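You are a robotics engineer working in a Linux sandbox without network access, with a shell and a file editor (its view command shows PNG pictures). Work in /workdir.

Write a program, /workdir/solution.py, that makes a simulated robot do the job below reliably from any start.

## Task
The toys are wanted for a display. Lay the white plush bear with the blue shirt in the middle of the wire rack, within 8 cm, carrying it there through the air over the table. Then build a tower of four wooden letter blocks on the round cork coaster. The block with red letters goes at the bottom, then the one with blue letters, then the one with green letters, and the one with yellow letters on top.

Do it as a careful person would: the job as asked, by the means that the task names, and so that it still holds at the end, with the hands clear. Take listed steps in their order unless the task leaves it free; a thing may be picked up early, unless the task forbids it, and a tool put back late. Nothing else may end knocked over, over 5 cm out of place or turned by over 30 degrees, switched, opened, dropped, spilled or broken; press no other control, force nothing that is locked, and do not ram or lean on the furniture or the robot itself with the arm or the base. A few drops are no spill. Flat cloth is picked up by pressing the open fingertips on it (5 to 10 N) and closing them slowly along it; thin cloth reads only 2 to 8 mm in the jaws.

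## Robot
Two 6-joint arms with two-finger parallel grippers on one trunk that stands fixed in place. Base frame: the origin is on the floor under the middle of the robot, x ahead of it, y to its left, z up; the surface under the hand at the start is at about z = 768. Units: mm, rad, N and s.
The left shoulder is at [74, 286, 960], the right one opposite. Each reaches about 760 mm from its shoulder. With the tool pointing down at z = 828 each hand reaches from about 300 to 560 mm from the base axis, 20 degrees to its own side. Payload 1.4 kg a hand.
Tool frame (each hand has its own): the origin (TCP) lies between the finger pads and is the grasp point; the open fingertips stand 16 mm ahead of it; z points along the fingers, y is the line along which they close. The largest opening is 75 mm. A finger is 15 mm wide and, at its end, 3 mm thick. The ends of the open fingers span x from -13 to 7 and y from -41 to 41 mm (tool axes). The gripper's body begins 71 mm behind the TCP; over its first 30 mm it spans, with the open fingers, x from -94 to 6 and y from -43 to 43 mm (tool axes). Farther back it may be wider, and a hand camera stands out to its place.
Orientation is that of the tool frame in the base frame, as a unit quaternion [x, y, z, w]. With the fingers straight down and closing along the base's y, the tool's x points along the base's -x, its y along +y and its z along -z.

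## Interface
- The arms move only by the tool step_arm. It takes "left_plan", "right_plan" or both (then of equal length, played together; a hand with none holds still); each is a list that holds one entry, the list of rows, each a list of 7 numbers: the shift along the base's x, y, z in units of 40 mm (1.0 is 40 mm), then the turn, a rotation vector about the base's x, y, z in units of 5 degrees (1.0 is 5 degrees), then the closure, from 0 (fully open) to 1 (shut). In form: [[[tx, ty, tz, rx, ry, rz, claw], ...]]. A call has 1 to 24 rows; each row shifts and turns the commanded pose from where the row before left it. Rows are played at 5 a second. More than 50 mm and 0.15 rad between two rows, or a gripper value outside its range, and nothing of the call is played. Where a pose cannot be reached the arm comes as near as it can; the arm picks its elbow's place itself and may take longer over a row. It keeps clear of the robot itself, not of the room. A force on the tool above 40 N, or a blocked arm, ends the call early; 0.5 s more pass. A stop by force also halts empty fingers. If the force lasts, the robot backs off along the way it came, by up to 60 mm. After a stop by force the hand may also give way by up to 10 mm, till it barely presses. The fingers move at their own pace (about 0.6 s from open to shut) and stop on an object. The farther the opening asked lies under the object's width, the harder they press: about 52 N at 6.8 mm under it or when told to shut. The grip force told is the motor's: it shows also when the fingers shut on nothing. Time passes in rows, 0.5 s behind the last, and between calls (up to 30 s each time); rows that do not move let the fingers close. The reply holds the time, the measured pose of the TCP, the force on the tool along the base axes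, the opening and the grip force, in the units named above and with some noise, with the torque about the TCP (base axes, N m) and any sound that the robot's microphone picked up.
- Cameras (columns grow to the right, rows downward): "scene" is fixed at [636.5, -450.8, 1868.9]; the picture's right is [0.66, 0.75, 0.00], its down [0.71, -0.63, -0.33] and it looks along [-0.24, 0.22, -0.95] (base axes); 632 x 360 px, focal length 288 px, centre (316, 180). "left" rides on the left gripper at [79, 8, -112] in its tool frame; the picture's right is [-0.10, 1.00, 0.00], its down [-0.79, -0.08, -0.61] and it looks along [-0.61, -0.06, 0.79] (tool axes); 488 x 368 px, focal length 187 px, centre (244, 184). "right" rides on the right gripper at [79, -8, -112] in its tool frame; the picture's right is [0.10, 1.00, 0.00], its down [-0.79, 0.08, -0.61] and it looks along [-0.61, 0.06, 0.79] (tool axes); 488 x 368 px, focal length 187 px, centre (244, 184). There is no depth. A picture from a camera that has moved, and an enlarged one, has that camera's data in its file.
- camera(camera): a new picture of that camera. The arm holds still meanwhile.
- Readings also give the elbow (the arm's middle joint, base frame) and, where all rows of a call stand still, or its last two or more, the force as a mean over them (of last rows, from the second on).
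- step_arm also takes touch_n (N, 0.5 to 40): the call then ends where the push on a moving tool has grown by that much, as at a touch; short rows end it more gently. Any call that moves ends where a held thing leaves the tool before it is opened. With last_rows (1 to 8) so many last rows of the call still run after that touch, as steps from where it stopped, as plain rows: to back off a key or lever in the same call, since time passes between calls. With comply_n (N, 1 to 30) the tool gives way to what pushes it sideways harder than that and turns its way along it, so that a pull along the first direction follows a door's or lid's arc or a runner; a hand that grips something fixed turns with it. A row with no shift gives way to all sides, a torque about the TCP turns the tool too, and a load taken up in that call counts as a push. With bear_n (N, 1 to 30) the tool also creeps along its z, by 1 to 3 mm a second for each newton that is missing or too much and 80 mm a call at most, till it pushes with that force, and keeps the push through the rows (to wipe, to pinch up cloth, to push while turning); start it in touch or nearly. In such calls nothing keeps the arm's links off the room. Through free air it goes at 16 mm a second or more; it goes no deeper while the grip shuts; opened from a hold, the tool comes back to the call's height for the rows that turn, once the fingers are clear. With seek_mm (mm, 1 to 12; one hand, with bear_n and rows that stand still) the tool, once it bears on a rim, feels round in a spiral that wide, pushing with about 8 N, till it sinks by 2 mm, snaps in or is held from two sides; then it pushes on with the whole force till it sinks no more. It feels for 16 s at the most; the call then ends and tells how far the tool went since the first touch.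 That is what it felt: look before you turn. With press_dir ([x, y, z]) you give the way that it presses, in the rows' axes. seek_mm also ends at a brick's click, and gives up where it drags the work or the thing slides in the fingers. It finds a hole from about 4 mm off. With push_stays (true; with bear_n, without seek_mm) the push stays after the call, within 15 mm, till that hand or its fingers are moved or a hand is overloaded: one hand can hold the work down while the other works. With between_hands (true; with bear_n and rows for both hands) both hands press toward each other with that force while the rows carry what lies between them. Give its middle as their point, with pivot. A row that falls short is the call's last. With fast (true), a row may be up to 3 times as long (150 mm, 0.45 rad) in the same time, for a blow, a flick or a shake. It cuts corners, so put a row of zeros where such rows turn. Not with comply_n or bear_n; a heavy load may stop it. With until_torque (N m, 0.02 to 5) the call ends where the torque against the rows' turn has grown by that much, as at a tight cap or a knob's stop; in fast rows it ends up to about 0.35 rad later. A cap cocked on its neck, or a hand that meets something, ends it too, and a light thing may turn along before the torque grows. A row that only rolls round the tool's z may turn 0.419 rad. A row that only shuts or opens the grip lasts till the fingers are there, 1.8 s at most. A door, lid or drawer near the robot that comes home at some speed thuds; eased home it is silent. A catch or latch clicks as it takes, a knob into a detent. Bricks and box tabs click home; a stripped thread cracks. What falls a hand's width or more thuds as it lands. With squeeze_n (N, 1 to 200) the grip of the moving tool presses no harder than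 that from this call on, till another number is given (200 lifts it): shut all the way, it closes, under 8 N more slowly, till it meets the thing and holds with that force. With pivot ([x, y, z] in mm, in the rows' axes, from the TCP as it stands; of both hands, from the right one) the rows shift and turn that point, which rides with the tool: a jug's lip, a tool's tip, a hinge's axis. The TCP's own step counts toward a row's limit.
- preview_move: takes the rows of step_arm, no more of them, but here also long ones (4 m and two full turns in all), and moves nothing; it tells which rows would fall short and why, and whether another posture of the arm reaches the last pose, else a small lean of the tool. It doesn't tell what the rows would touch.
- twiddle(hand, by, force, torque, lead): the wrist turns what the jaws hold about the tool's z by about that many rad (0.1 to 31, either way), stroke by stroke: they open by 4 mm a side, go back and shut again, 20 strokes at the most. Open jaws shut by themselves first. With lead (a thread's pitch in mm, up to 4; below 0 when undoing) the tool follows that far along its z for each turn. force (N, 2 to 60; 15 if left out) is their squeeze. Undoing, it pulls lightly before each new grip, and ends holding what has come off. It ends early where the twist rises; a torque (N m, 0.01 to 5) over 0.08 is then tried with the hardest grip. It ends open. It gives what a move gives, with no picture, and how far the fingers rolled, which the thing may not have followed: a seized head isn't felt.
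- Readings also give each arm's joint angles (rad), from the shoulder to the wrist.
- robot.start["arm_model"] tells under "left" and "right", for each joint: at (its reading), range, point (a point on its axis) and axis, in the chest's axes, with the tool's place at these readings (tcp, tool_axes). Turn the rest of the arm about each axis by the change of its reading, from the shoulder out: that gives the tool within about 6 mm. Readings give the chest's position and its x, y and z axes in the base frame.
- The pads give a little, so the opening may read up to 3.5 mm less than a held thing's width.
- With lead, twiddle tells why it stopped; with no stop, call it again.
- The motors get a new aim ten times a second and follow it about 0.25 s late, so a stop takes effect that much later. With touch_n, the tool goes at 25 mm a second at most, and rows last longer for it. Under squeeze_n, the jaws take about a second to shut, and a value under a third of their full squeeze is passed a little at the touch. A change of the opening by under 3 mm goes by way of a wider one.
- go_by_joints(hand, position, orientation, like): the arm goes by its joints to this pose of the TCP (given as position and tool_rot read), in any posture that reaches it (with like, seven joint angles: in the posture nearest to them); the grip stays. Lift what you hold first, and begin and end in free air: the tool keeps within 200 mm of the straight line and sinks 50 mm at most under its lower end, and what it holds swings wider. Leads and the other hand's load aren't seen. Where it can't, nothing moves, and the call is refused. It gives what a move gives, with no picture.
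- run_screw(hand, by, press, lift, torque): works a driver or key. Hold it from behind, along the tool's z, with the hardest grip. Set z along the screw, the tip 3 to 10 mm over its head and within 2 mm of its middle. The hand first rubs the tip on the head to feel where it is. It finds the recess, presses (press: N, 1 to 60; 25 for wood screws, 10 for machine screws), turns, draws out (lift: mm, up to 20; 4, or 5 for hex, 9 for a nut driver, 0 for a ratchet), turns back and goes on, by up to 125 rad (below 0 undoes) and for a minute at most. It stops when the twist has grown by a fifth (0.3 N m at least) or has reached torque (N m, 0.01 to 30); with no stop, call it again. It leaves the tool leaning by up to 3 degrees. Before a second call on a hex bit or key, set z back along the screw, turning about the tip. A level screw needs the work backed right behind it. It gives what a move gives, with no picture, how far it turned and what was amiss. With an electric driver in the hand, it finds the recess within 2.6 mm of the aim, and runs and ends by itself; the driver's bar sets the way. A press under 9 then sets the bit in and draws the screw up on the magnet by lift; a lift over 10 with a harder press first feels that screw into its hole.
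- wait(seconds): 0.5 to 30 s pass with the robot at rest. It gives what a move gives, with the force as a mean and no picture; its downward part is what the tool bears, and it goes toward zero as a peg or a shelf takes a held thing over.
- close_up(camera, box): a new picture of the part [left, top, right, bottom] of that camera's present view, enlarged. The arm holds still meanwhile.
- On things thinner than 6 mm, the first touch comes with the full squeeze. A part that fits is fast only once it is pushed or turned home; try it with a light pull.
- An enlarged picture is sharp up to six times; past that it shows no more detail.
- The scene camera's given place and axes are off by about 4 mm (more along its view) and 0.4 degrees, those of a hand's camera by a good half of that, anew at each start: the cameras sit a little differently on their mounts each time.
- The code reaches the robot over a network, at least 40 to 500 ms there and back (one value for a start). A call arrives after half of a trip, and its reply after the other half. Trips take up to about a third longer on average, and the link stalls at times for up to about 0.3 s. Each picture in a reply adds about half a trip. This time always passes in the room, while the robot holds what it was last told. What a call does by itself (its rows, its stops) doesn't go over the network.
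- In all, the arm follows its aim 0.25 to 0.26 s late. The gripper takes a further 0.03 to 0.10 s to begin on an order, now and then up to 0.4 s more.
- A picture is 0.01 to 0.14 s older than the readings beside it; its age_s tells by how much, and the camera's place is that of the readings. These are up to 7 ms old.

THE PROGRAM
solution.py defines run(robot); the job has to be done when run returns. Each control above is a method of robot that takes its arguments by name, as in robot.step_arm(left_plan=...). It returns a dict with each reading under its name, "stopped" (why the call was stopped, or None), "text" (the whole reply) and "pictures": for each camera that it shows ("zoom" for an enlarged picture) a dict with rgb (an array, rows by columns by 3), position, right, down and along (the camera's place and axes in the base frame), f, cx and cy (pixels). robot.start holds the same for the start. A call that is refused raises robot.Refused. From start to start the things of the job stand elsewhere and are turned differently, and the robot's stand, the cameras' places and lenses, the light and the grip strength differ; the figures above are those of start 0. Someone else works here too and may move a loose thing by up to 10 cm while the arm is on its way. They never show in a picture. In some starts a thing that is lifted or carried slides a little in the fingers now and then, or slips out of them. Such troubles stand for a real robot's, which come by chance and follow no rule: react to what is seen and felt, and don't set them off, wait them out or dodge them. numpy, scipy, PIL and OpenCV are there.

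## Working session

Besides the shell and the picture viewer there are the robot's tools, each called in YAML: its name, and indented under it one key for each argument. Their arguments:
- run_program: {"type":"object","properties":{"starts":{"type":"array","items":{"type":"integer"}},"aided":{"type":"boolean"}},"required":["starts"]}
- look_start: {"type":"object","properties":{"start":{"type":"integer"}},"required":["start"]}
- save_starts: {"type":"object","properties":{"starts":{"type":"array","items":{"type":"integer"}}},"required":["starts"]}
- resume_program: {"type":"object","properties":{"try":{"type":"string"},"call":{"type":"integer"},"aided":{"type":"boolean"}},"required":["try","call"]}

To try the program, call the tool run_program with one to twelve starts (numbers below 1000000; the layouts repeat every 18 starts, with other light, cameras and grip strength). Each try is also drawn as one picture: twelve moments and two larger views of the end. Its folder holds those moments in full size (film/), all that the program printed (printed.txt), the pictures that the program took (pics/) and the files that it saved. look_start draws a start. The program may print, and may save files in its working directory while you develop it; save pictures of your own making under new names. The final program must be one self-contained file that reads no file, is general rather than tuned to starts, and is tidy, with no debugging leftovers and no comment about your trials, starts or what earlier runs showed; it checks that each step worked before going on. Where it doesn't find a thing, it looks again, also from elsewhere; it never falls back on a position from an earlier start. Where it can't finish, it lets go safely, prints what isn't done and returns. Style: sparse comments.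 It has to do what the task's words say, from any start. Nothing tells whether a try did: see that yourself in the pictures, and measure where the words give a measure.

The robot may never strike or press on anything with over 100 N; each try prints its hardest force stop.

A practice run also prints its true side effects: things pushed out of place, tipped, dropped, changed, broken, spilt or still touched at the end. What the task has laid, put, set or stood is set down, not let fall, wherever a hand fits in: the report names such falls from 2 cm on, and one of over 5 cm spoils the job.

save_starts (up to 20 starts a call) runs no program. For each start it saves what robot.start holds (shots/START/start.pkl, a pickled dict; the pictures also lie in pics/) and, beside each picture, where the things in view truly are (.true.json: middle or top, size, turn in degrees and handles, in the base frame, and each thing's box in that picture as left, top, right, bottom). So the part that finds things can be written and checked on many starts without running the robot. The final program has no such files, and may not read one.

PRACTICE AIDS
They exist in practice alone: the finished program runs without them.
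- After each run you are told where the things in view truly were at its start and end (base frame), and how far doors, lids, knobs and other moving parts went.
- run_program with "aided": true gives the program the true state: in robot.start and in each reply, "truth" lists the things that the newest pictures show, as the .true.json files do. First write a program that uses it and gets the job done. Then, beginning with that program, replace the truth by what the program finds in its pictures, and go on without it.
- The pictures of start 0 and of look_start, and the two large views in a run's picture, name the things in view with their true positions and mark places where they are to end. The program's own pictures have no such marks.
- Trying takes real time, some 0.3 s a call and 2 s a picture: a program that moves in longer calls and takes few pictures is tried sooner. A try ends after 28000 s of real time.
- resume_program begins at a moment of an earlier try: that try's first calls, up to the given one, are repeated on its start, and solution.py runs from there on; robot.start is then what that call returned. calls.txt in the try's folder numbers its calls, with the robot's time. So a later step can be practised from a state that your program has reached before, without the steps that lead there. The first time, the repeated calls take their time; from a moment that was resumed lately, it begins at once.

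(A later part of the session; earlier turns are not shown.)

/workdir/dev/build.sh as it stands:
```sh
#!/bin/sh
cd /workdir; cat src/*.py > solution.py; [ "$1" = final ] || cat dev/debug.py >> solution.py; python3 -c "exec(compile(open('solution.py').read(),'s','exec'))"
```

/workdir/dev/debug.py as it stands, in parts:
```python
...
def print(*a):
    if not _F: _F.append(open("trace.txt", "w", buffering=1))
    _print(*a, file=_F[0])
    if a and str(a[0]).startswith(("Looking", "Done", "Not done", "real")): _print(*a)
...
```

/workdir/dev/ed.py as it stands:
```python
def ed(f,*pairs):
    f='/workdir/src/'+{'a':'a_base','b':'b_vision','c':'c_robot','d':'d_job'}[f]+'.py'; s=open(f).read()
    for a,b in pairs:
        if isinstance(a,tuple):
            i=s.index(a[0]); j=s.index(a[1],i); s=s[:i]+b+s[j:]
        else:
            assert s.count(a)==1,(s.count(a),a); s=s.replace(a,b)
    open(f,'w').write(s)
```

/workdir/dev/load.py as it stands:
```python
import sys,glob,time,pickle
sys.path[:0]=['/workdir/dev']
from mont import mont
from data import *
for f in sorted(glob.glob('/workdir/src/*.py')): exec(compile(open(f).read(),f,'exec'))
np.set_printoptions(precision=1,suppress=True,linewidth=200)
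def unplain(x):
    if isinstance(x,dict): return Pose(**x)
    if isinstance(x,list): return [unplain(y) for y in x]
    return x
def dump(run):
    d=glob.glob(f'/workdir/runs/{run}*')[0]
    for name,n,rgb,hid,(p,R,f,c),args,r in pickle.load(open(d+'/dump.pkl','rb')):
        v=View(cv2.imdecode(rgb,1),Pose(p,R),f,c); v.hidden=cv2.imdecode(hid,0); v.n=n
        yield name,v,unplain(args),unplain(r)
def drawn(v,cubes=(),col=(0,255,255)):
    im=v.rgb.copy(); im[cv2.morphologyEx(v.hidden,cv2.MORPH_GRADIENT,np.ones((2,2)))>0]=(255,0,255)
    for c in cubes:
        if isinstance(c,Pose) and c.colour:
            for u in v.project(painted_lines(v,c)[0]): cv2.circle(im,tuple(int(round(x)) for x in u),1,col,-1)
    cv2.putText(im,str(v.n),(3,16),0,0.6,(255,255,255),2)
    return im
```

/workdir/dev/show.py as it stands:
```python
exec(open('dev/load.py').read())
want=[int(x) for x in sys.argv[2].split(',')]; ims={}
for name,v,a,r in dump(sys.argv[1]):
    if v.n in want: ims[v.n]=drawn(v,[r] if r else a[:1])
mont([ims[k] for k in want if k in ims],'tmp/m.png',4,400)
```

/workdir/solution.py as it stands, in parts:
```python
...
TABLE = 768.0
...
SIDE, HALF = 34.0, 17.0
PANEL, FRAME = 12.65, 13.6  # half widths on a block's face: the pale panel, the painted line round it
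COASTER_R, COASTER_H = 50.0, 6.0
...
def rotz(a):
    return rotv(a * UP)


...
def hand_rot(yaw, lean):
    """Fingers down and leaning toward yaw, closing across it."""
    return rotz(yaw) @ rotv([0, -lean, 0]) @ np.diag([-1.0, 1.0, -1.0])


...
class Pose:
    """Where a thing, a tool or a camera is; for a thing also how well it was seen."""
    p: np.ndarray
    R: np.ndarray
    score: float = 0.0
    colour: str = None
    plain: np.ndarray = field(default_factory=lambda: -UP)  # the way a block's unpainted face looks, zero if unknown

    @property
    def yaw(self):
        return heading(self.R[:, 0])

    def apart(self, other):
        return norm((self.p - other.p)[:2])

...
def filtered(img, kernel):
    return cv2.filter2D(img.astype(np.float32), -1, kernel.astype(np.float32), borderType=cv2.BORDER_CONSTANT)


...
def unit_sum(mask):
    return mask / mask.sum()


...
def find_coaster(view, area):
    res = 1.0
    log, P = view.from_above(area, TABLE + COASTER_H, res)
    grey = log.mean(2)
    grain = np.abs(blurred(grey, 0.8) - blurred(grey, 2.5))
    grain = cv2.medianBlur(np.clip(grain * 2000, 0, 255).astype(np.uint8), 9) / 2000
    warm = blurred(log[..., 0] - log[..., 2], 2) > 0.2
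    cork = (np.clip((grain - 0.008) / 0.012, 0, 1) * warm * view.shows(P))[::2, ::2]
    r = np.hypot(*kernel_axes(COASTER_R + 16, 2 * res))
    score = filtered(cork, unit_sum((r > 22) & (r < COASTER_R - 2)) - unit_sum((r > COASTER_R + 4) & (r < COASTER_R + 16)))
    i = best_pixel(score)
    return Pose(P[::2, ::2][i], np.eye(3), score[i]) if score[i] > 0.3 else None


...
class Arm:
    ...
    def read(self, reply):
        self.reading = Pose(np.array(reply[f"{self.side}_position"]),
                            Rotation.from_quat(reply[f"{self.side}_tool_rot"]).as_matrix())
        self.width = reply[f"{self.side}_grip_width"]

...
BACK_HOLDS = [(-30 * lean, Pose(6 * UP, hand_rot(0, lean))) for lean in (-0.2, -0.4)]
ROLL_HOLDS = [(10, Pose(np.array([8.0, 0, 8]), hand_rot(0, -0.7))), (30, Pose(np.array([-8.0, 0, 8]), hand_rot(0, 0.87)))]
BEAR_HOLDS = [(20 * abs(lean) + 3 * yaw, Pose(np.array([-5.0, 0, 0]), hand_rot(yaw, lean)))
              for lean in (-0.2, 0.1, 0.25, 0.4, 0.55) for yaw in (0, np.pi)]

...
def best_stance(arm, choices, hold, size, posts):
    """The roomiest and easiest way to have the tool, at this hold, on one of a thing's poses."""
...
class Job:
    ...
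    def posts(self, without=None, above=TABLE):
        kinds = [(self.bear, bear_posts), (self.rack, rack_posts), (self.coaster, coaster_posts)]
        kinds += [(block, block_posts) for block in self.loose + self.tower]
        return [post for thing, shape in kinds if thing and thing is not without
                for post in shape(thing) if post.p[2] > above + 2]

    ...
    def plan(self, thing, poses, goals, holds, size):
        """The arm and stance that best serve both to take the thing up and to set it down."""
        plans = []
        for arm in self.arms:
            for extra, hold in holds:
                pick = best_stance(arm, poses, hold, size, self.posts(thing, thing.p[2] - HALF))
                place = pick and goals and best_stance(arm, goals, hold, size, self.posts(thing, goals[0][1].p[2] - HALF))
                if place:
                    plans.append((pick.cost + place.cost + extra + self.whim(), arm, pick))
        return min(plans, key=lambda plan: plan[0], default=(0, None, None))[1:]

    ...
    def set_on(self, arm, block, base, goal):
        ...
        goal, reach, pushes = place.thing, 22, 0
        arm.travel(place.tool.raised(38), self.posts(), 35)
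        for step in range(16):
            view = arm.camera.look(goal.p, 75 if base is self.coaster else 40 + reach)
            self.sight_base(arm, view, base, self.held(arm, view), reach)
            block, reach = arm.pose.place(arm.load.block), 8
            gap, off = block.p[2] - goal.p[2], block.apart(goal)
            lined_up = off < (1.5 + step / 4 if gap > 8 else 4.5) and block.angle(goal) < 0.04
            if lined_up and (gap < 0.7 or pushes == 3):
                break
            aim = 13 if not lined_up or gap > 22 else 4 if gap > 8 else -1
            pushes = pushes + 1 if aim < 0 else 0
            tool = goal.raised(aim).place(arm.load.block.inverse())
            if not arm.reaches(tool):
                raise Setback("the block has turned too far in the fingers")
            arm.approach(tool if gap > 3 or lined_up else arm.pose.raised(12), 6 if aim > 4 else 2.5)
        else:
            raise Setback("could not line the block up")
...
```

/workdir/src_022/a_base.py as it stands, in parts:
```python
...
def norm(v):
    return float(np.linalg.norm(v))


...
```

```bash
cd /workdir && python3 - <<'E'
exec(open('/workdir/dev/ed.py').read())
ed('a',('''PANEL, FRAME = 12.65, 13.6  # half widths on a block's face: the pale panel, the painted line round it''',
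        '''FRAME = 13.6  # from the middle of a block's face to the painted line round its pale panel'''),
('''    """Where a thing, a tool or a camera is; for a thing also how well it was seen."""
''','''    """Where a thing, a tool or a camera is; for a thing also how well it was seen.

    A block also has its colour and the way that its plain, unpainted face looks (zero if unknown).
    """
'''),
('''  # the way a block's unpainted face looks, zero if unknown''',''))
ed('b',('''    score = filtered(cork, unit_sum((r > 22) & (r < COASTER_R - 2)) - unit_sum((r > COASTER_R + 4) & (r < COASTER_R + 16)))
''','''    disc, ring = (r > 22) & (r < COASTER_R - 2), (r > COASTER_R + 4) & (r < COASTER_R + 16)
    score = filtered(cork, unit_sum(disc) - unit_sum(ring))
'''))
ed('d',('''ROLL_HOLDS = [(10, Pose(np.array([8.0, 0, 8]), hand_rot(0, -0.7))), (30, Pose(np.array([-8.0, 0, 8]), hand_rot(0, 0.87)))]
''','''ROLL_HOLDS = [(10, Pose(np.array([8.0, 0, 8]), hand_rot(0, -0.7))),
              (30, Pose(np.array([-8.0, 0, 8]), hand_rot(0, 0.87)))]
'''),
('''        plans = []
        for arm in self.arms:
            for extra, hold in holds:
                pick = best_stance(arm, poses, hold, size, self.posts(thing, thing.p[2] - HALF))
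                place = pick and goals and best_stance(arm, goals, hold, size, self.posts(thing, goals[0][1].p[2] - HALF))
''','''        plans, level = [], min((goal.p[2] for _, goal in goals), default=TABLE)
        for arm in self.arms:
            for extra, hold in holds:
                pick = best_stance(arm, poses, hold, size, self.posts(thing, thing.p[2] - HALF))
                place = pick and best_stance(arm, goals, hold, size, self.posts(thing, level - HALF))
'''))
E
cat > dev/stress3.py <<'E'


# ======== stress hooks: the program's belief of a place is put off once
_rng = np.random.default_rng(int(abs(time.time() * 1000)) % 10 ** 6)
_M = {"rack": 1, "coaster": 1, "bear": 1}
def _off(thing, name, lo, hi):
    d = rotz(_rng.uniform(0, 6.3))[:, 0] * _rng.uniform(lo, hi); thing.p = thing.p + d; _M[name] = 0
    print("Looking: BELIEF OFF", name, d)
_lay, _stack3 = Job.lay_bear, Job.stack
def _l(s):
    if _M["bear"]: _off(s.bear, "bear", 40, 95)
    elif _M["rack"]: _off(s.rack, "rack", 40, 95)
    return _lay(s)
def _s(s):
    if _M["coaster"] and not s.tower:
        p = s.coaster.p
        for _ in range(50):
            s.coaster.p = p; d = rotz(_rng.uniform(0, 6.3))[:, 0] * _rng.uniform(25, 95); s.coaster.p = p + d
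            if s.coaster.p[0] > 235 and min(b.apart(s.coaster) for b in s.loose) > 80: break
        _M["coaster"] = 0; print("Looking: BELIEF OFF coaster", d)
    return _stack3(s)
Job.lay_bear, Job.stack = _l, _s
E
dev/build.sh && cat dev/stress3.py >> solution.py
```

```text
(no output)
```

run_program:
  starts: [156,158,159,160,162,163]

```text
start 156: the program ran to its end; ended at 561 s after 315 calls; force stops 0; side effects: none; picture: runs/024_start156/film.png
truly, at the start (base frame, mm): plush toy middle [337.0, -303.0, 797.0]; wire rack top [398.0, -647.0, 778.0], turned -17.0 degrees; letter block middle [296.0, 132.0, 785.0], turned -58.0 degrees; coaster top [305.0, -155.0, 774.0], turned 78.0 degrees; letter block middle [422.0, -134.0, 785.0], turned -146.0 degrees; letter block middle [422.0, 0.0, 785.0], turned -37.0 degrees; letter block middle [347.0, -52.0, 785.0], turned 80.0 degrees; coaster middle [305.0, -155.0, 771.0], turned 78.0 degrees; wire rack middle [398.0, -647.0, 823.0], turned -18.0 degrees
truly, at the end (base frame, mm): plush toy middle [402.0, -637.0, 806.0]; letter block middle [308.0, -153.0, 791.0], turned -151.0 degrees; coaster top [306.0, -155.0, 774.0], turned 78.0 degrees; letter block middle [309.0, -151.0, 825.0], turned -150.0 degrees; letter block middle [309.0, -152.0, 859.0], turned -61.0 degrees; letter block middle [310.0, -150.0, 893.0], turned 30.0 degrees; wire rack middle [398.0, -647.0, 823.0], turned -18.0 degrees
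Looking: BELIEF OFF bear [-82. -34.   0.]
Looking again: the bear has moved.
Looking: BELIEF OFF rack [ 19.5 -49.7   0. ]
Looking again: the rack has moved.
Looking: BELIEF OFF coaster [-12.  -32.2   0. ]
Looking again: the red block has moved.
Done: the bear lies in the rack and the tower stands on the coaster.
real 948 s, cpu 234 s, 199 pictures

start 158: the program ran to its end; ended at 654 s after 311 calls; force stops 0; side effects: none; picture: runs/024_start158/film.png
truly, at the start (base frame, mm): plush toy middle [287.0, -203.0, 797.0]; wire rack top [357.0, -556.0, 778.0], turned -29.0 degrees; letter block middle [263.0, 142.0, 785.0], turned -135.0 degrees; coaster top [260.0, 29.0, 774.0], turned -179.0 degrees; letter block middle [318.0, -98.0, 785.0], turned 84.0 degrees; letter block middle [366.0, 209.0, 785.0], turned -128.0 degrees; letter block middle [433.0, 72.0, 785.0], turned 67.0 degrees; coaster middle [260.0, 29.0, 771.0], turned -179.0 degrees
truly, at the end (base frame, mm): plush toy middle [344.0, -567.0, 805.0]; letter block middle [261.0, 28.0, 791.0], turned -121.0 degrees; coaster top [260.0, 29.0, 774.0], turned -179.0 degrees; letter block middle [261.0, 28.0, 825.0], turned 149.0 degrees; letter block middle [262.0, 26.0, 859.0], turned -121.0 degrees; letter block middle [262.0, 24.0, 893.0], turned 59.0 degrees; wire rack middle [357.0, -556.0, 823.0], turned -31.0 degrees
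Looking: BELIEF OFF bear [-23.5 -89.6   0. ]
Looking again: the bear has moved.
Looking: BELIEF OFF rack [ 28.8 -60.3   0. ]
Looking again: the rack has moved.
Looking: BELIEF OFF coaster [54.9 35.9  0. ]
Looking again: what the block is to stand on is not where it was.
Done: the bear lies in the rack and the tower stands on the coaster.
real 1021 s, cpu 211 s, 184 pictures

start 159: the program ran to its end; ended at 534 s after 313 calls; force stops 0; side effects: none; picture: runs/024_start159/film.png
truly, at the start (base frame, mm): plush toy middle [337.0, -203.0, 797.0]; wire rack top [439.0, -546.0, 778.0], turned -49.0 degrees; letter block middle [306.0, 236.0, 785.0], turned -46.0 degrees; coaster top [342.0, -19.0, 774.0], turned -151.0 degrees; letter block middle [467.0, -39.0, 785.0], turned -128.0 degrees; letter block middle [404.0, 222.0, 785.0], turned 122.0 degrees; letter block middle [394.0, 104.0, 785.0], turned 55.0 degrees; coaster middle [342.0, -19.0, 771.0], turned -151.0 degrees; wire rack middle [439.0, -546.0, 823.0], turned -50.0 degrees
truly, at the end (base frame, mm): plush toy middle [448.0, -530.0, 805.0]; letter block middle [343.0, -20.0, 791.0], turned -48.0 degrees; coaster top [342.0, -19.0, 774.0], turned -151.0 degrees; letter block middle [342.0, -19.0, 825.0], turned -138.0 degrees; letter block middle [343.0, -19.0, 859.0], turned 42.0 degrees; letter block middle [344.0, -18.0, 893.0], turned 42.0 degrees; wire rack middle [439.0, -546.0, 823.0], turned -50.0 degrees
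Looking: BELIEF OFF bear [-36.1 -72.6   0. ]
Looking again: the bear has moved.
Looking: BELIEF OFF rack [18.7 90.7  0. ]
Looking again: the rack has moved.
Looking: BELIEF OFF coaster [-35.6  31.8   0. ]
Looking again: what the block is to stand on is not where it was.
Looking again: the blue block has moved.
Done: the bear lies in the rack and the tower stands on the coaster.
real 923 s, cpu 213 s, 188 pictures

start 160: the program ran to its end; ended at 592 s after 367 calls; force stops 0; side effects: none; picture: runs/024_start160/film.png
truly, at the start (base frame, mm): plush toy middle [337.0, -203.0, 797.0]; wire rack top [450.0, -536.0, 778.0], turned 47.0 degrees; letter block middle [393.0, 44.0, 785.0], turned 32.0 degrees; coaster top [276.0, -63.0, 774.0], turned 94.0 degrees; letter block middle [447.0, -111.0, 785.0], turned -90.0 degrees; letter block middle [467.0, 200.0, 785.0], turned -174.0 degrees; letter block middle [463.0, 6.0, 785.0], turned -49.0 degrees; coaster middle [276.0, -63.0, 771.0], turned 94.0 degrees; wire rack middle [450.0, -536.0, 823.0], turned 46.0 degrees
truly, at the end (base frame, mm): plush toy middle [449.0, -517.0, 805.0]; wire rack top [450.0, -536.0, 778.0], turned 47.0 degrees; letter block middle [277.0, -66.0, 791.0], turned 31.0 degrees; coaster top [276.0, -63.0, 774.0], turned 94.0 degrees; letter block middle [276.0, -65.0, 825.0], turned -59.0 degrees; letter block middle [277.0, -65.0, 859.0], turned 121.0 degrees; letter block middle [277.0, -65.0, 893.0], turned -59.0 degrees; wire rack middle [450.0, -536.0, 823.0], turned 46.0 degrees
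Looking: BELIEF OFF bear [-71.2 -45.2   0. ]
Looking again: the bear has moved.
Looking: BELIEF OFF rack [-60.9  53.6   0. ]
Looking again: the rack has moved.
Looking: BELIEF OFF coaster [42.5 63.5  0. ]
Looking again: what the block is to stand on is not where it was.
Looking again: the red block did not stay where it was set.
Done: the bear lies in the rack and the tower stands on the coaster.
real 1013 s, cpu 237 s, 217 pictures

start 162: the program ran to its end; ended at 508 s after 311 calls; force stops 0; side effects: none; picture: runs/024_start162/film.png
truly, at the start (base frame, mm): plush toy middle [337.0, -253.0, 797.0]; wire rack top [386.0, -558.0, 778.0], turned -50.0 degrees; letter block middle [256.0, 40.0, 785.0], turned 109.0 degrees; coaster top [285.0, -70.0, 774.0], turned -36.0 degrees; letter block middle [471.0, -187.0, 785.0], turned 33.0 degrees; letter block middle [422.0, 109.0, 785.0], turned 51.0 degrees; letter block middle [416.0, 13.0, 785.0], turned 25.0 degrees; coaster middle [285.0, -70.0, 771.0], turned -36.0 degrees; wire rack middle [386.0, -558.0, 823.0], turned -51.0 degrees
truly, at the end (base frame, mm): plush toy middle [383.0, -544.0, 807.0]; letter block middle [286.0, -73.0, 791.0], turned 121.0 degrees; coaster top [285.0, -70.0, 774.0], turned -36.0 degrees; letter block middle [286.0, -73.0, 825.0], turned 32.0 degrees; letter block middle [286.0, -73.0, 859.0], turned 32.0 degrees; letter block middle [286.0, -74.0, 893.0], turned 32.0 degrees; wire rack middle [386.0, -558.0, 823.0], turned -51.0 degrees
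truly, parts that move: latch of network plug A turns from 0 (shut) to 4 (open) degrees: -0 at the start, -0 to -0 on the way, -0 at the end
Looking: BELIEF OFF bear [58.6 15.   0. ]
Looking again: the bear has moved.
Looking: BELIEF OFF rack [  3.5 -55.8   0. ]
Looking again: the rack has moved.
Looking: BELIEF OFF coaster [-2.5 30.8  0. ]
Looking again: what the block is to stand on is not where it was.
Done: the bear lies in the rack and the tower stands on the coaster.
real 898 s, cpu 207 s, 190 pictures

start 163: the program ran to its end; ended at 587 s after 305 calls; force stops 0; side effects: none; picture: runs/024_start163/film.png
truly, at the start (base frame, mm): plush toy middle [387.0, -203.0, 797.0]; wire rack top [518.0, -499.0, 778.0], turned -172.0 degrees; letter block middle [391.0, 226.0, 785.0], turned -156.0 degrees; coaster top [369.0, -32.0, 774.0], turned -31.0 degrees; letter block middle [497.0, -93.0, 785.0], turned 8.0 degrees; letter block middle [506.0, 116.0, 785.0], turned 76.0 degrees; letter block middle [543.0, -9.0, 785.0], turned 163.0 degrees; coaster middle [369.0, -32.0, 771.0], turned -31.0 degrees
truly, at the end (base frame, mm): plush toy middle [517.0, -512.0, 806.0]; letter block middle [371.0, -35.0, 791.0], turned 131.0 degrees; coaster top [369.0, -32.0, 774.0], turned -31.0 degrees; letter block middle [372.0, -35.0, 825.0], turned 42.0 degrees; letter block middle [373.0, -35.0, 859.0], turned 42.0 degrees; letter block middle [374.0, -36.0, 893.0], turned 132.0 degrees
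truly, parts that move: latch of network plug A turns from 0 (shut) to 4 (open) degrees: -0 at the start, -0 to -0 on the way, -0 at the end
Looking: BELIEF OFF bear [-62.7  45.5   0. ]
Looking again: the bear has moved.
Looking: BELIEF OFF rack [ 24.9 -33.5   0. ]
Looking again: the rack has moved.
Looking: BELIEF OFF coaster [-38.2   9.9   0. ]
Looking again: what the block is to stand on is not where it was.
Done: the bear lies in the rack and the tower stands on the coaster.
real 982 s, cpu 233 s, 185 pictures
```

```bash
cd /workdir && n=$(grep -n "did not stay" runs/024_start160/trace.txt | cut -d: -f1); sed -n "$((n-22)),$((n+40))p" runs/024_start160/trace.txt | cut -c1-220; v=$(sed -n "$((n-1))p" runs/024_start160/trace.txt | grep -o "view[0-9]*" | head -1 | tr -d view); python3 dev/show.py 024_start160 $((v-2)),$((v-1)),$v
```

```text
   held view112 <red [271.1 -52.5 802.3] yaw-59 tilt0.1 s1.00> in tool [ 2.7 -1.   5.2]
   seek_coaster view112 < [272.3 -52.3 774. ] yaw0 tilt0.0 s0.85> 8 -> < [272.8 -51.8 774.3] yaw-0 tilt0.6 s0.80>
   true_up d [-0.5 -0.5 -0.3] [-0.3  0.5  0. ] s0.80 shift [-7.   0.7 -2. ] twist [-0.4 -2.5 -0.3] held <red [270.8 -52.9 802. ] yaw-59 tilt0.5 s1.00>
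   #182 move t=352.2 left rows 3 at [281.1, -54.7, 805.5] w 33.3 F [-0.1, -0.5, 1.6] 
   held view113 <red [273.3 -54.  797.7] yaw-59 tilt0.3 s0.96> in tool [ 2.7 -1.   5.2]
   seek_coaster view113 < [272.3 -52.3 774. ] yaw0 tilt0.0 s0.85> 8 -> < [272.4 -52.6 773.3] yaw0 tilt0.2 s0.82>
   true_up d [-0.2  0.2  0.7] [-0.2 -0.1  0. ] s0.82 shift [-7.2  1.  -1.3] twist [-0.4 -2.7 -0.3] held <red [273.1 -53.7 798.4] yaw-59 tilt0.5 s0.96>
   #184 move t=353.8 left rows 4 at [281.5, -53.6, 799.4] w 33.3 F [-0.4, -0.4, 2.4] 
   held view114 <red [273.1 -52.2 791.9] yaw-59 tilt0.3 s1.00> in tool [ 2.7 -1.   5.2]
   seek_coaster view114 < [272.3 -52.3 774. ] yaw0 tilt0.0 s0.85> 8 -> < [271.9 -52.3 773.6] yaw0 tilt0.2 s0.77>
   true_up d [0.4 0.  0.4] [-0.2 -0.  -0. ] s0.77 shift [-6.9  1.1 -1. ] twist [-0.3 -2.9 -0.3] held <red [273.5 -52.1 792.3] yaw-59 tilt0.5 s1.00>
   #186 move t=354.9 left rows 2 at [281.3, -54.0, 799.3] w 33.3 F [-1.6, 1.2, 4.5] 
   held view115 <red [273.2 -52.6 792.1] yaw-59 tilt0.3 s0.97> in tool [ 2.8 -1.   5.2]
   seek_coaster view115 < [272.3 -52.3 774. ] yaw0 tilt0.0 s0.85> 8 -> < [272.  -52.8 773.8] yaw0 tilt0.6 s0.77>
   true_up d [0.3 0.5 0.2] [-0.5 -0.4 -0. ] s0.77 shift [-6.8  1.8 -0.8] twist [-0.4 -3.5 -0.3] held <red [273.4 -51.9 792.3] yaw-59 tilt1.0 s0.97>
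   #188 move t=356.1 left rows 2 at [281.3, -54.4, 799.5] w 33.3 F [-2.6, 3.7, 5.2] 
   held view116 <red [273.4 -52.5 792.7] yaw-59 tilt0.3 s0.96> in tool [ 2.8 -1.   5.1]
   seek_coaster view116 < [272.3 -52.3 774. ] yaw0 tilt0.0 s0.85> 8 -> < [272.1 -52.5 774.2] yaw-0 tilt0.5 s0.77>
   true_up d [ 0.1  0.2 -0.2] [ 0.5 -0.2 -0. ] s0.77 shift [-6.7  1.8 -1. ] twist [-0.7 -3.1 -0.2] held <red [273.5 -52.5 792.5] yaw-59 tilt0.5 s0.96>
   #190 move t=357.4 left rows 2 at [280.5, -52.2, 791.6] w 75.1 F [-0.5, 0.9, 1.1] 
   #191 move t=359.0 left rows 5 at [277.4, -48.0, 824.6] w 75.1 F [-0.3, 0.2, -2.5] 
   seek_standing view117 <red [273.5 -52.5 791. ] yaw-59 tilt0.0 s0.00> 12 -> <red [263.1 -58.5 794.3] yaw-59 tilt1.1 s1.00>
Looking again: the red block did not stay where it was set.
>> survey
   #193 move t=364.8 left rows 24 at [277.4, 490.9, 960.3] w 75.1 F [-0.9, -0.7, -0.9] 
   #194 move t=367.3 left rows 10 at [77.9, 521.6, 1000.8] w 75.1 F [0.5, 2.2, 0.6] 
   find_rack view-1 (130, -900, 730, 400) -> < [ 448. -524.  778.] yaw46 tilt0.0 s0.25>
   find_bear view-1 (130, -900, 730, 400) -> < [ 440. -524.  798.] yaw12 tilt0.0 s1.54>
   find_coaster view-1 (130, -900, 730, 400) -> < [276. -52. 774.] yaw0 tilt0.0 s0.88>
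   identify view128 < [263.1 -60.7 791. ] yaw35 tilt0.0 s0.56> ('red', 'blue', 'green', 'yellow') -> <red [268.2 -58.8 805.9] yaw31 tilt0.5 s1.00>
   identify view129 < [466.2 212.5 785. ] yaw5 tilt0.0 s0.43> ('red', 'blue', 'green', 'yellow') -> <green [467.2 209.8 796.1] yaw6 tilt0.5 s1.00>
   identify view130 < [508.8  -8.8 785. ] yaw50 tilt0.0 s0.41> ('red', 'blue', 'green', 'yellow') -> <yellow [510.1  -6.9 805.8] yaw46 tilt0.5 s1.00>
   identify view131 < [ 445.  -102.5  785. ] yaw0 tilt0.0 s0.35> ('red', 'blue', 'green', 'yellow') -> <blue [ 445.8 -100.8  795.7] yaw-1 tilt0.3 s1.00>
>> stack
>> inspect <red [263.5 -60.3 791. ] yaw31 tilt0.0 s1.00>
   #209 move t=397.4 right rows 24 at [286.1, -132.0, 882.8] w 75.0 F [-1.8, -2.7, 0.5] 
   #210 move t=398.8 right rows 4 at [251.0, -90.4, 869.6] w 75.0 F [1.3, -0.5, 2.3] 
   seek_standing view132 <red plain[0.9 0.5 0. ] [263.5 -60.3 791. ] yaw31 tilt0.0 s1.00> 50 -> <red plain[0.9 0.5 0. ] [265.2 -63.  791.2] yaw31 tilt1.0 s1.00>
   seek_standing view132 <red plain[-0.5  0.9  0. ] [263.5 -60.3 791. ] yaw31 tilt0.0 s1.00> 50 -> <red plain[-0.5  0.9  0. ] [265.2 -63.  791.2] yaw31 tilt1.0 s1.00>
   seek_standing view132 <red plain[0. 0. 1.] [263.5 -60.3 791. ] yaw31 tilt0.0 s1.00> 50 -> <red plain[0. 0. 1.] [265.7 -62.3 790. ] yaw31 tilt0.9 s1.00>
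   seek_standing view132 <red plain[-0.9 -0.5 -0. ] [263.5 -60.3 791. ] yaw31 tilt0.0 s1.00> 50 -> <red plain[-0.9 -0.5 -0. ] [265.9 -62.1 790.3] yaw31 tilt0.6 s1.00>
   seek_standing view132 <red plain[ 0.5 -0.9 -0. ] [263.5 -60.3 791. ] yaw31 tilt0.0 s1.00> 50 -> <red plain[ 0.5 -0.9 -0. ] [265.2 -63.  791.2] yaw31 tilt1.0 s1.00>
   seek_standing view132 <red [263.5 -60.3 791. ] yaw31 tilt0.0 s1.00> 50 -> <red [265.2 -63.  791.2] yaw31 tilt1.0 s1.00>
   seek_tumbled view132 <red [263.5 -60.3 791. ] yaw31 tilt0.0 s1.00> 50 -> <red [265.2 -63.  791.2] yaw31 tilt1.0 s1.00>
   true_up d [-1.7  2.7 -0.2] [ 0.8 -0.5  0.1] s1.00 shift [-7.5  9.8 -3. ] twist [-1.1 -1.4  0.7] tool < [244.2 -81.  866. ] yaw-130 tilt21.1 s0.00>
   #212 move t=406.4 right rows 24 at [209.3, -500.4, 973.4] w 75.0 F [-2.5, 3.7, -3.0] 
   #213 move t=408.5 right rows 8 at [79.0, -528.8, 1004.6] w 75.0 F [0.1, 0.9, -0.6] 
   << inspect <red [263.5 -60.3 791. ] yaw31 tilt0.0 s1.00> -> True
   << plan <red [263.5 -60.3 791. ] yaw31 tilt0.0 s1.00> [4] [16] -> (left, Stance(0.1 < [263.5 -60.3 797. ] yaw121 tilt14.3 s0.00> w75))
>> take_block left <red [263.5 -60.3 791. ] yaw31 tilt0.0 s1.00> Stance(0.1 < [263.5 -60.3 797. ] yaw121 tilt14.3 s0.00> w75)
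   #214 move t=410.3 left rows 2 at [77.7, 520.5, 1000.3] w 75.1 F [0.9, 1.5, 0.1] 
   #215 move t=415.9 left rows 24 at [369.1, 63.8, 911.5] w 75.1 F [-2.6, 1.6, -1.4] 
   #216 move t=417.6 left rows 6 at [271.1, -63.4, 883.4] w 75.1 F [2.1, -2.6, 1.4] 
   seek_standing view133 <red [263.5 -60.3 791. ] yaw-59 tilt0.0 s1.00> 50 -> <red [263.9 -58.4 795.8] yaw-59 tilt0.9 s1.00>
   true_up d [-0.3 -2.  -4.8] [0.5 0.8 0.2] s1.00 shift [-5.9 -1.  -5.8] twist [-0.4 -2.3 -0.5] tool < [265.5 -64.2 877.3] yaw121 tilt14.0 s0.00>
   #218 move t=419.4 left rows 4 at [270.1, -60.2, 845.1] w 75.1 F [-1.7, 2.1, 0.2] 
   seek_standing view134 <red [263.5 -60.3 791. ] yaw-59 tilt0.0 s1.00> 20 -> <red [263.4 -60.9 789.9] yaw-59 tilt0.2 s1.00>
   true_up d [0.2 0.6 1.1] [-0.   0.2 -0. ] s1.00 shift [-5.6 -0.4 -4.7] twist [-0.3 -2.2 -0.5] tool < [264.7 -60.6 840.1] yaw121 tilt14.4 s0.00>
   #220 move t=421.1 left rows 5 at [270.0, -60.4, 802.4] w 75.1 F [1.3, -3.2, 1.8] 
   seek_standing view135 <red [263.5 -60.3 791. ] yaw-59 tilt0.0 s1.00> 20 -> <red [263.1 -61.3 790.9] yaw-59 tilt0.1 s1.00>
   true_up d [0.4 0.9 0.1] [ 0.1  0.  -0. ] s1.00 shift [-5.2  0.5 -4.6] twist [-0.3 -2.2 -0.5] tool < [264.6 -60.3 797.5] yaw121 tilt14.3 s0.00>
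   #222 move t=423.1 left rows 4 at [269.1, -60.5, 801.7] w 33.2 F [0.1, -0.1, 1.8] 
>> set_on left <red [263.5 -60.3 791. ] yaw-59 tilt0.0 s1.00> < [272.6 -52.8 774. ] yaw0 tilt0.0 s0.88> < [272.6 -52.8 791. ] yaw-59 tilt0.0 s0.00>
```

View /workdir/tmp/m.png

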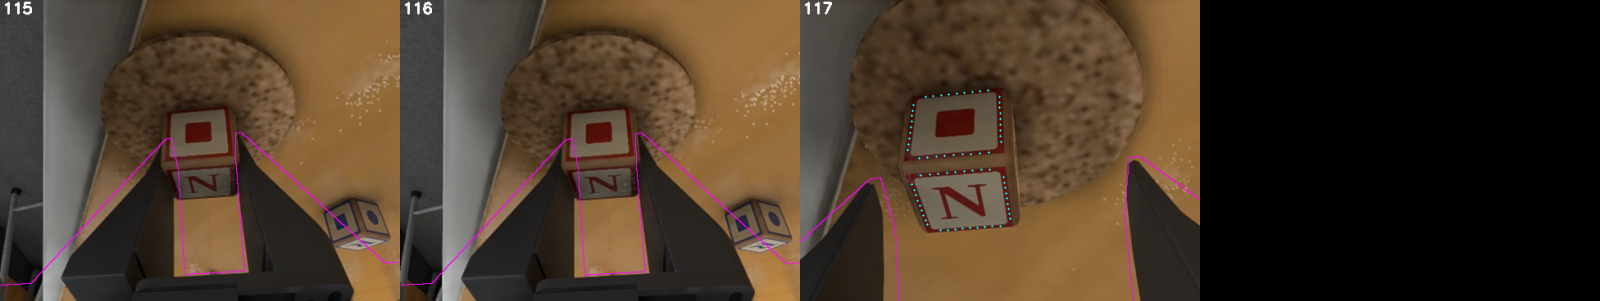

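```bash
cd /workdir && cat > dev/t33.py <<'E'
import glob,re,sys,numpy as np
f=lambda s:np.array(s.replace(',',' ').split(),float)
rows=[]
for d in sorted(sum([glob.glob(f'runs/{r}_*') for r in sys.argv[1:]],[])):
    L=open(d+'/trace.txt').read().split('\n'); on=False
    for i,l in enumerate(L):
        if l.startswith('>> set_on'): on=True; M=[]; H=[]; goal=f(re.findall(r'\[(.*?)\]',l)[-1]); col=re.search(r'<(\w+)',l)[1]
        elif l.startswith(('>>','Looking')): on=False
        if not on: continue
        m=re.search(r'move .* at \[(.*?)\] w (\S+) F \[(.*?)\]',l)
        if m: M.append((f(m[1]),float(m[2]),f(m[3])))
        m=re.search(r'true_up.*held <\w+ \[(.*?)\]',l)
        if m: H.append(f(m[1]))
        m=re.search(r'seek_standing view\d+ <\w+ \[(.*?)\].*> 12 -> <\w+ \[(.*?)\]',l)
        if m and len(M)>3:
            gaps=[h[2]-goal[2] for h in H]; k=next(j for j in range(len(M)) if M[j][1]>45)
            rows.append((np.linalg.norm((f(m[2])-f(m[1]))[:2]),d[5:],col,np.round(gaps[-4:],1),round(M[k][0][2]-M[k-1][0][2],1),np.round(M[k][0][:2]-M[k-1][0][:2],1),M[k-1][2])); on=False
rows.sort(key=lambda r:-r[0]); print(len(rows),'moved at release: median %.1f, 90%% %.1f'%(np.median([r[0] for r in rows]),np.percentile([r[0] for r in rows],90)))
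for r in rows[:14]: print('%.1f'%r[0],*r[1:])
for lo,hi in ((-99,-5),(-5,-3),(-3,-1.5),(-1.5,-0.5),(-0.5,9)):
    x=[r[0] for r in rows if lo<r[4]<=hi]
    if x: print('sank',lo,hi,'n',len(x),'median %.1f max %.1f'%(np.median(x),max(x)))
print('last gaps',np.round(np.percentile([r[3][-1] for r in rows],[0,10,50,90,100]),1))
print('stalled:'); 
for r in rows:
    if r[3][-1]>0.7: print('%.1f'%r[0],*r[1:])
E
python3 dev/t33.py 014 016 018 019 020 021 022 023 024
```

```text
232 moved at release: median 0.7, 90% 1.7
12.0 024_start160 red [7.4 1.3 1.3 1.5] -7.9 [-0.8  2.2] [-2.6  3.7  5.2]
5.6 019_start125 yellow [16.  12.1  5.3  0.2] -3.2 [-0.3  1.1] [-0.8 -2.3  4.6]
4.5 021_start142 red [1.1 0.7 1.  0.9] -3.6 [-1.6  0.2] [0.4 1.6 4.6]
3.8 018_start123 yellow [18.4 10.3  6.7  0.3] -1.0 [ 1.2 -0.3] [-0.8  2.1  1.8]
2.9 014_start56 green [16.7  9.6  1.5  0.1] 0.4 [ 0.3 -1.9] [-0.7  0.   0.7]
2.8 022_start155 red [2.2 3.  2.9 2.8] -1.8 [ 2.1 -2.7] [-2.4  4.1  5.7]
2.8 020_start136 blue [30.6 19.3  3.7  0.2] -1.7 [0.1 0.2] [1.6 1.4 3. ]
2.5 019_start125 red [5.4 1.8 1.6 1.6] 1.2 [-0.6  0.8] [ 1.  -1.   7.2]
2.4 022_start143 red [3.5 1.9 1.5 1.8] -7.0 [-0.1 -0.8] [-0.2 -0.2  8. ]
2.4 023_start149 red [7.8 2.2 2.1 1.6] 1.0 [-0.3  0.4] [ 2.2 -0.3  6. ]
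2.2 019_start129 blue [18.7 12.8  5.9  0.1] -1.5 [-0.8 -0.4] [ 2.6 -0.1  2.9]
2.1 023_start144 red [20.9 12.5  4.6  0.6] -2.8 [-1.9 -1. ] [ 0.7 -0.2  3.5]
1.9 018_start117 green [14.9  9.2  4.3 -0.1] 0.0 [0.1 0.1] [-0.6 -0.3  1.7]
1.9 014_start64 red [3.5 1.  0.9 0.9] -3.9 [0.6 5.1] [-2.6 -3.5  9.8]
sank -99 -5 n 20 median 1.2 max 12.0
sank -5 -3 n 25 median 0.7 max 5.6
sank -3 -1.5 n 63 median 0.6 max 2.8
sank -1.5 -0.5 n 71 median 0.6 max 3.8
sank -0.5 9 n 53 median 0.6 max 2.9
last gaps [-0.5 -0.1  0.3  1.3  2.8]
stalled:
12.0 024_start160 red [7.4 1.3 1.3 1.5] -7.9 [-0.8  2.2] [-2.6  3.7  5.2]
4.5 021_start142 red [1.1 0.7 1.  0.9] -3.6 [-1.6  0.2] [0.4 1.6 4.6]
2.8 022_start155 red [2.2 3.  2.9 2.8] -1.8 [ 2.1 -2.7] [-2.4  4.1  5.7]
2.5 019_start125 red [5.4 1.8 1.6 1.6] 1.2 [-0.6  0.8] [ 1.  -1.   7.2]
2.4 022_start143 red [3.5 1.9 1.5 1.8] -7.0 [-0.1 -0.8] [-0.2 -0.2  8. ]
2.4 023_start149 red [7.8 2.2 2.1 1.6] 1.0 [-0.3  0.4] [ 2.2 -0.3  6. ]
1.9 014_start64 red [3.5 1.  0.9 0.9] -3.9 [0.6 5.1] [-2.6 -3.5  9.8]
1.9 016_start111 red [5.5 2.  1.9 1.8] 0.2 [ 0.  -0.2] [-2.4  3.6  1.8]
1.9 014_start58 red [5.  1.5 1.7 2.3] 0.8 [ 0.3 -0.4] [-1.4  1.5  3.5]
1.9 018_start117 red [4.9 1.3 1.6 1.4] -4.3 [-1.4  0.6] [-1.7  0.8  4.9]
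1.8 020_start132 red [6.  1.1 1.4 1. ] 0.6 [0.2 0.3] [0.6 1.3 4. ]
1.8 021_start137 red [5.6 2.7 1.9 2.3] -1.0 [-0.4  0.1] [-3.4  4.6  3.2]
1.7 021_start153 red [4.3 1.  1.3 1.2] -6.7 [-0.9 -0.3] [-4.7  5.   4.5]
1.7 019_start128 red [5.7 1.2 1.4 1.5] -6.5 [-2.6  3.1] [-1.7  5.7  3.3]
1.7 014_start55 red [7.1 1.  1.  1.1] -5.9 [-2.5  2.5] [-3.8  4.2  3. ]
1.7 019_start127 red [1.3 1.3 1.2 1.2] -0.2 [-1.  2.] [ 3.3 -3.3  0.6]
1.6 014_start71 red [6.5 1.4 1.8 1.5] 0.8 [-0.4  0.3] [ 1.2 -2.3  7.9]
1.6 020_start131 red [3.6 0.9 0.8 0.9] -3.7 [-0.2  0.3] [-2.9  3.6  4.4]
1.5 014_start54 red [4.4 1.3 1.5 1.7] -6.4 [-1.7  0. ] [-1.6  2.5  4.2]
1.4 024_start156 red [6.1 1.4 1.2 1. ] -5.9 [-1.5 -0.9] [-2.  -0.4  8.2]
1.3 016_start110 red [6.9 1.4 1.4 1.2] -6.6 [-0.7  2.1] [0.1 0.  3.8]
1.2 016_start107 red [5.  1.8 1.4 1.7] -7.6 [ 1.5 -2.3] [-0.8  1.1  7.8]
1.2 024_start160 red [6.4 1.  1.3 1.1] -2.9 [-1.  1.] [-1.   1.1  3.7]
1.1 014_start66 red [1.5 1.8 1.7 1.7] -1.6 [-0.7  1.6] [ 2.2 -3.1  1.8]
1.1 020_start136 red [3.  1.  0.9 1.4] -5.4 [-2.8 -0.3] [0.  2.  4.1]
1.1 023_start145 red [3.8 1.7 1.5 1.5] -5.0 [-0.9  1.2] [-0.9  0.6  5.3]
1.1 024_start163 red [7.5 1.4 1.5 1.6] -3.3 [-1.1  1.3] [-3.3  3.   2.8]
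1.1 022_start172 red [1.8 1.4 1.6 1.2] -4.6 [0.9 1.1] [-0.1 -0.5  7.6]
1.1 018_start116 red [6.  2.7 1.4 1.4] 0.6 [0.3 0. ] [ 0.9 -2.5  5.4]
1.0 020_start133 red [6.9 1.5 1.4 1.5] -8.4 [-2.9  3.2] [-1.3  1.3  3.5]
0.9 022_start171 yellow [5.6 0.8 0.9 0.9] -0.4 [0.2 0.1] [ 0.9 -0.2  2.8]
0.9 018_start120 yellow [5.2 0.9 1.2 1. ] -5.0 [-1.7 -0.6] [1.5 1.5 7.6]
0.9 018_start121 red [6.9 0.9 1.3 1.3] -4.8 [0.  0.4] [1.6 2.2 7.9]
0.9 024_start162 red [7.9 0.8 0.9 0.9] -4.9 [-0.1  3.5] [-0.7  0.1  5.1]
0.8 018_start123 red [6.  1.6 1.3 1.4] -5.9 [-3.5  4. ] [ 2.1 -1.8  4.2]
0.7 022_start171 red [4.6 1.3 0.7 1.3] -6.0 [-1.8  3. ] [-2.9  3.2  2.7]
0.7 018_start121 yellow [7.1 1.1 1.1 1.1] 0.8 [ 0.  -0.5] [-0.8 -0.6  4.2]
0.7 018_start113 red [5.1 1.  0.9 0.8] -7.4 [-3.  -3.5] [ 2.  -0.1  4.3]
0.7 016_start108 red [1.3 1.  0.7 1.2] -3.7 [ 2.2 -1.3] [-3.2  3.7  3.5]
0.7 018_start124 red [4.4 1.6 1.6 1.2] -4.5 [-0.2 -0.6] [-2.7  3.3  6.4]
0.6 020_start134 yellow [6.8 3.  1.  1.1] 0.7 [-0.2  0.3] [-1.9 -1.4  2.9]
0.6 023_start152 red [4.2 1.3 1.4 1.1] 0.7 [0.3 0. ] [-2.   1.3  4.3]
0.6 018_start114 red [6.8 1.2 1.8 1.5] -2.8 [-0.7  0.6] [-2.   3.5  4.1]
0.5 018_start117 yellow [3.9 0.9 0.8 1. ] 0.0 [ 0.2 -0.2] [ 1.1 -1.3  3.5]
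0.5 023_start149 yellow [5.9 1.2 1.  0.9] 0.8 [0.4 0.4] [ 1.4 -2.2  4. ]
0.5 024_start156 yellow [7.6 3.2 1.3 1.1] -1.9 [-0.4 -0.6] [ 0.4 -0.2  3.5]
0.4 024_start158 red [3.  1.2 1.4 1.1] -6.9 [-0.5  2.5] [-4.4  4.3  6.7]
0.4 014_start77 yellow [6.5 3.8 0.9 0.8] -4.3 [-0.7  0.7] [-1.   1.9  2.9]
0.4 014_start77 red [3.8 1.2 0.9 1.4] -3.2 [-3.5  1.1] [2.8 1.3 6.3]
0.4 020_start131 yellow [2.6 0.8 0.9 0.9] -2.9 [0.3 0.3] [-1.8  2.3  3.2]
0.4 022_start151 red [7.8 4.6 1.  0.8] -2.4 [-0.3  1.4] [ 0.5 -1.1  5.2]
0.3 024_start158 yellow [5.5 0.7 1.1 1.1] -3.5 [-0.7  1.9] [-3.5  5.3  3. ]
```

```bash
cd /workdir && python3 - <<'E'
exec(open('/workdir/dev/ed.py').read())
ed('d',('''            if lined_up and (gap < 0.7 or pushes == 3):
''','''            seated = gap < (1.3 if base is self.coaster else 0.5) + 0.5 * pushes or pushes == 3
            if lined_up and seated:
'''))
E
dev/build.sh final && rm -rf src_025 && cp -r src src_025 && md5sum solution.py && awk 'length>120' solution.py | wc -l; grep -n -E "open\(|pickle|truth|import " solution.py; tail -32 solution.py
```

```text
151776681c4d50856a810dd3735862d1  solution.py
0
2:import copy
3:from contextlib import suppress
4:from dataclasses import dataclass, field, replace
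6:import cv2
7:import numpy as np
8:from scipy.ndimage import gaussian_filter1d, maximum_filter
9:from scipy.spatial.transform import Rotation
        """Do the next thing. Tells whether there was any left."""
        for arm in self.arms:
            self.let_go(arm)
        self.survey()
        if not self.bear_laid:
            self.lay_bear()
        elif len(self.tower) < len(ORDER):
            self.stack()
        else:
            return False
        return True


def run(robot):
    job = Job(robot)
    for _ in range(24):
        to_do = len(job.left_to_do())
        try:
            if not job.step():
                print("Done: the bear lies in the rack and the tower stands on the coaster.")
                return
        except (Setback, robot.Refused) as trouble:
            print(f"Looking again: {trouble}.")
        job.setbacks = 0 if len(job.left_to_do()) < to_do else job.setbacks + 1
        if job.setbacks > 6:
            break
    for arm in job.arms:
        with suppress(Setback, robot.Refused):
            job.let_go(arm)
        with suppress(Setback, robot.Refused):
            arm.park(job.posts())
    print("Not done: " + (", ".join(job.left_to_do()) or "the last check") + ".")
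```

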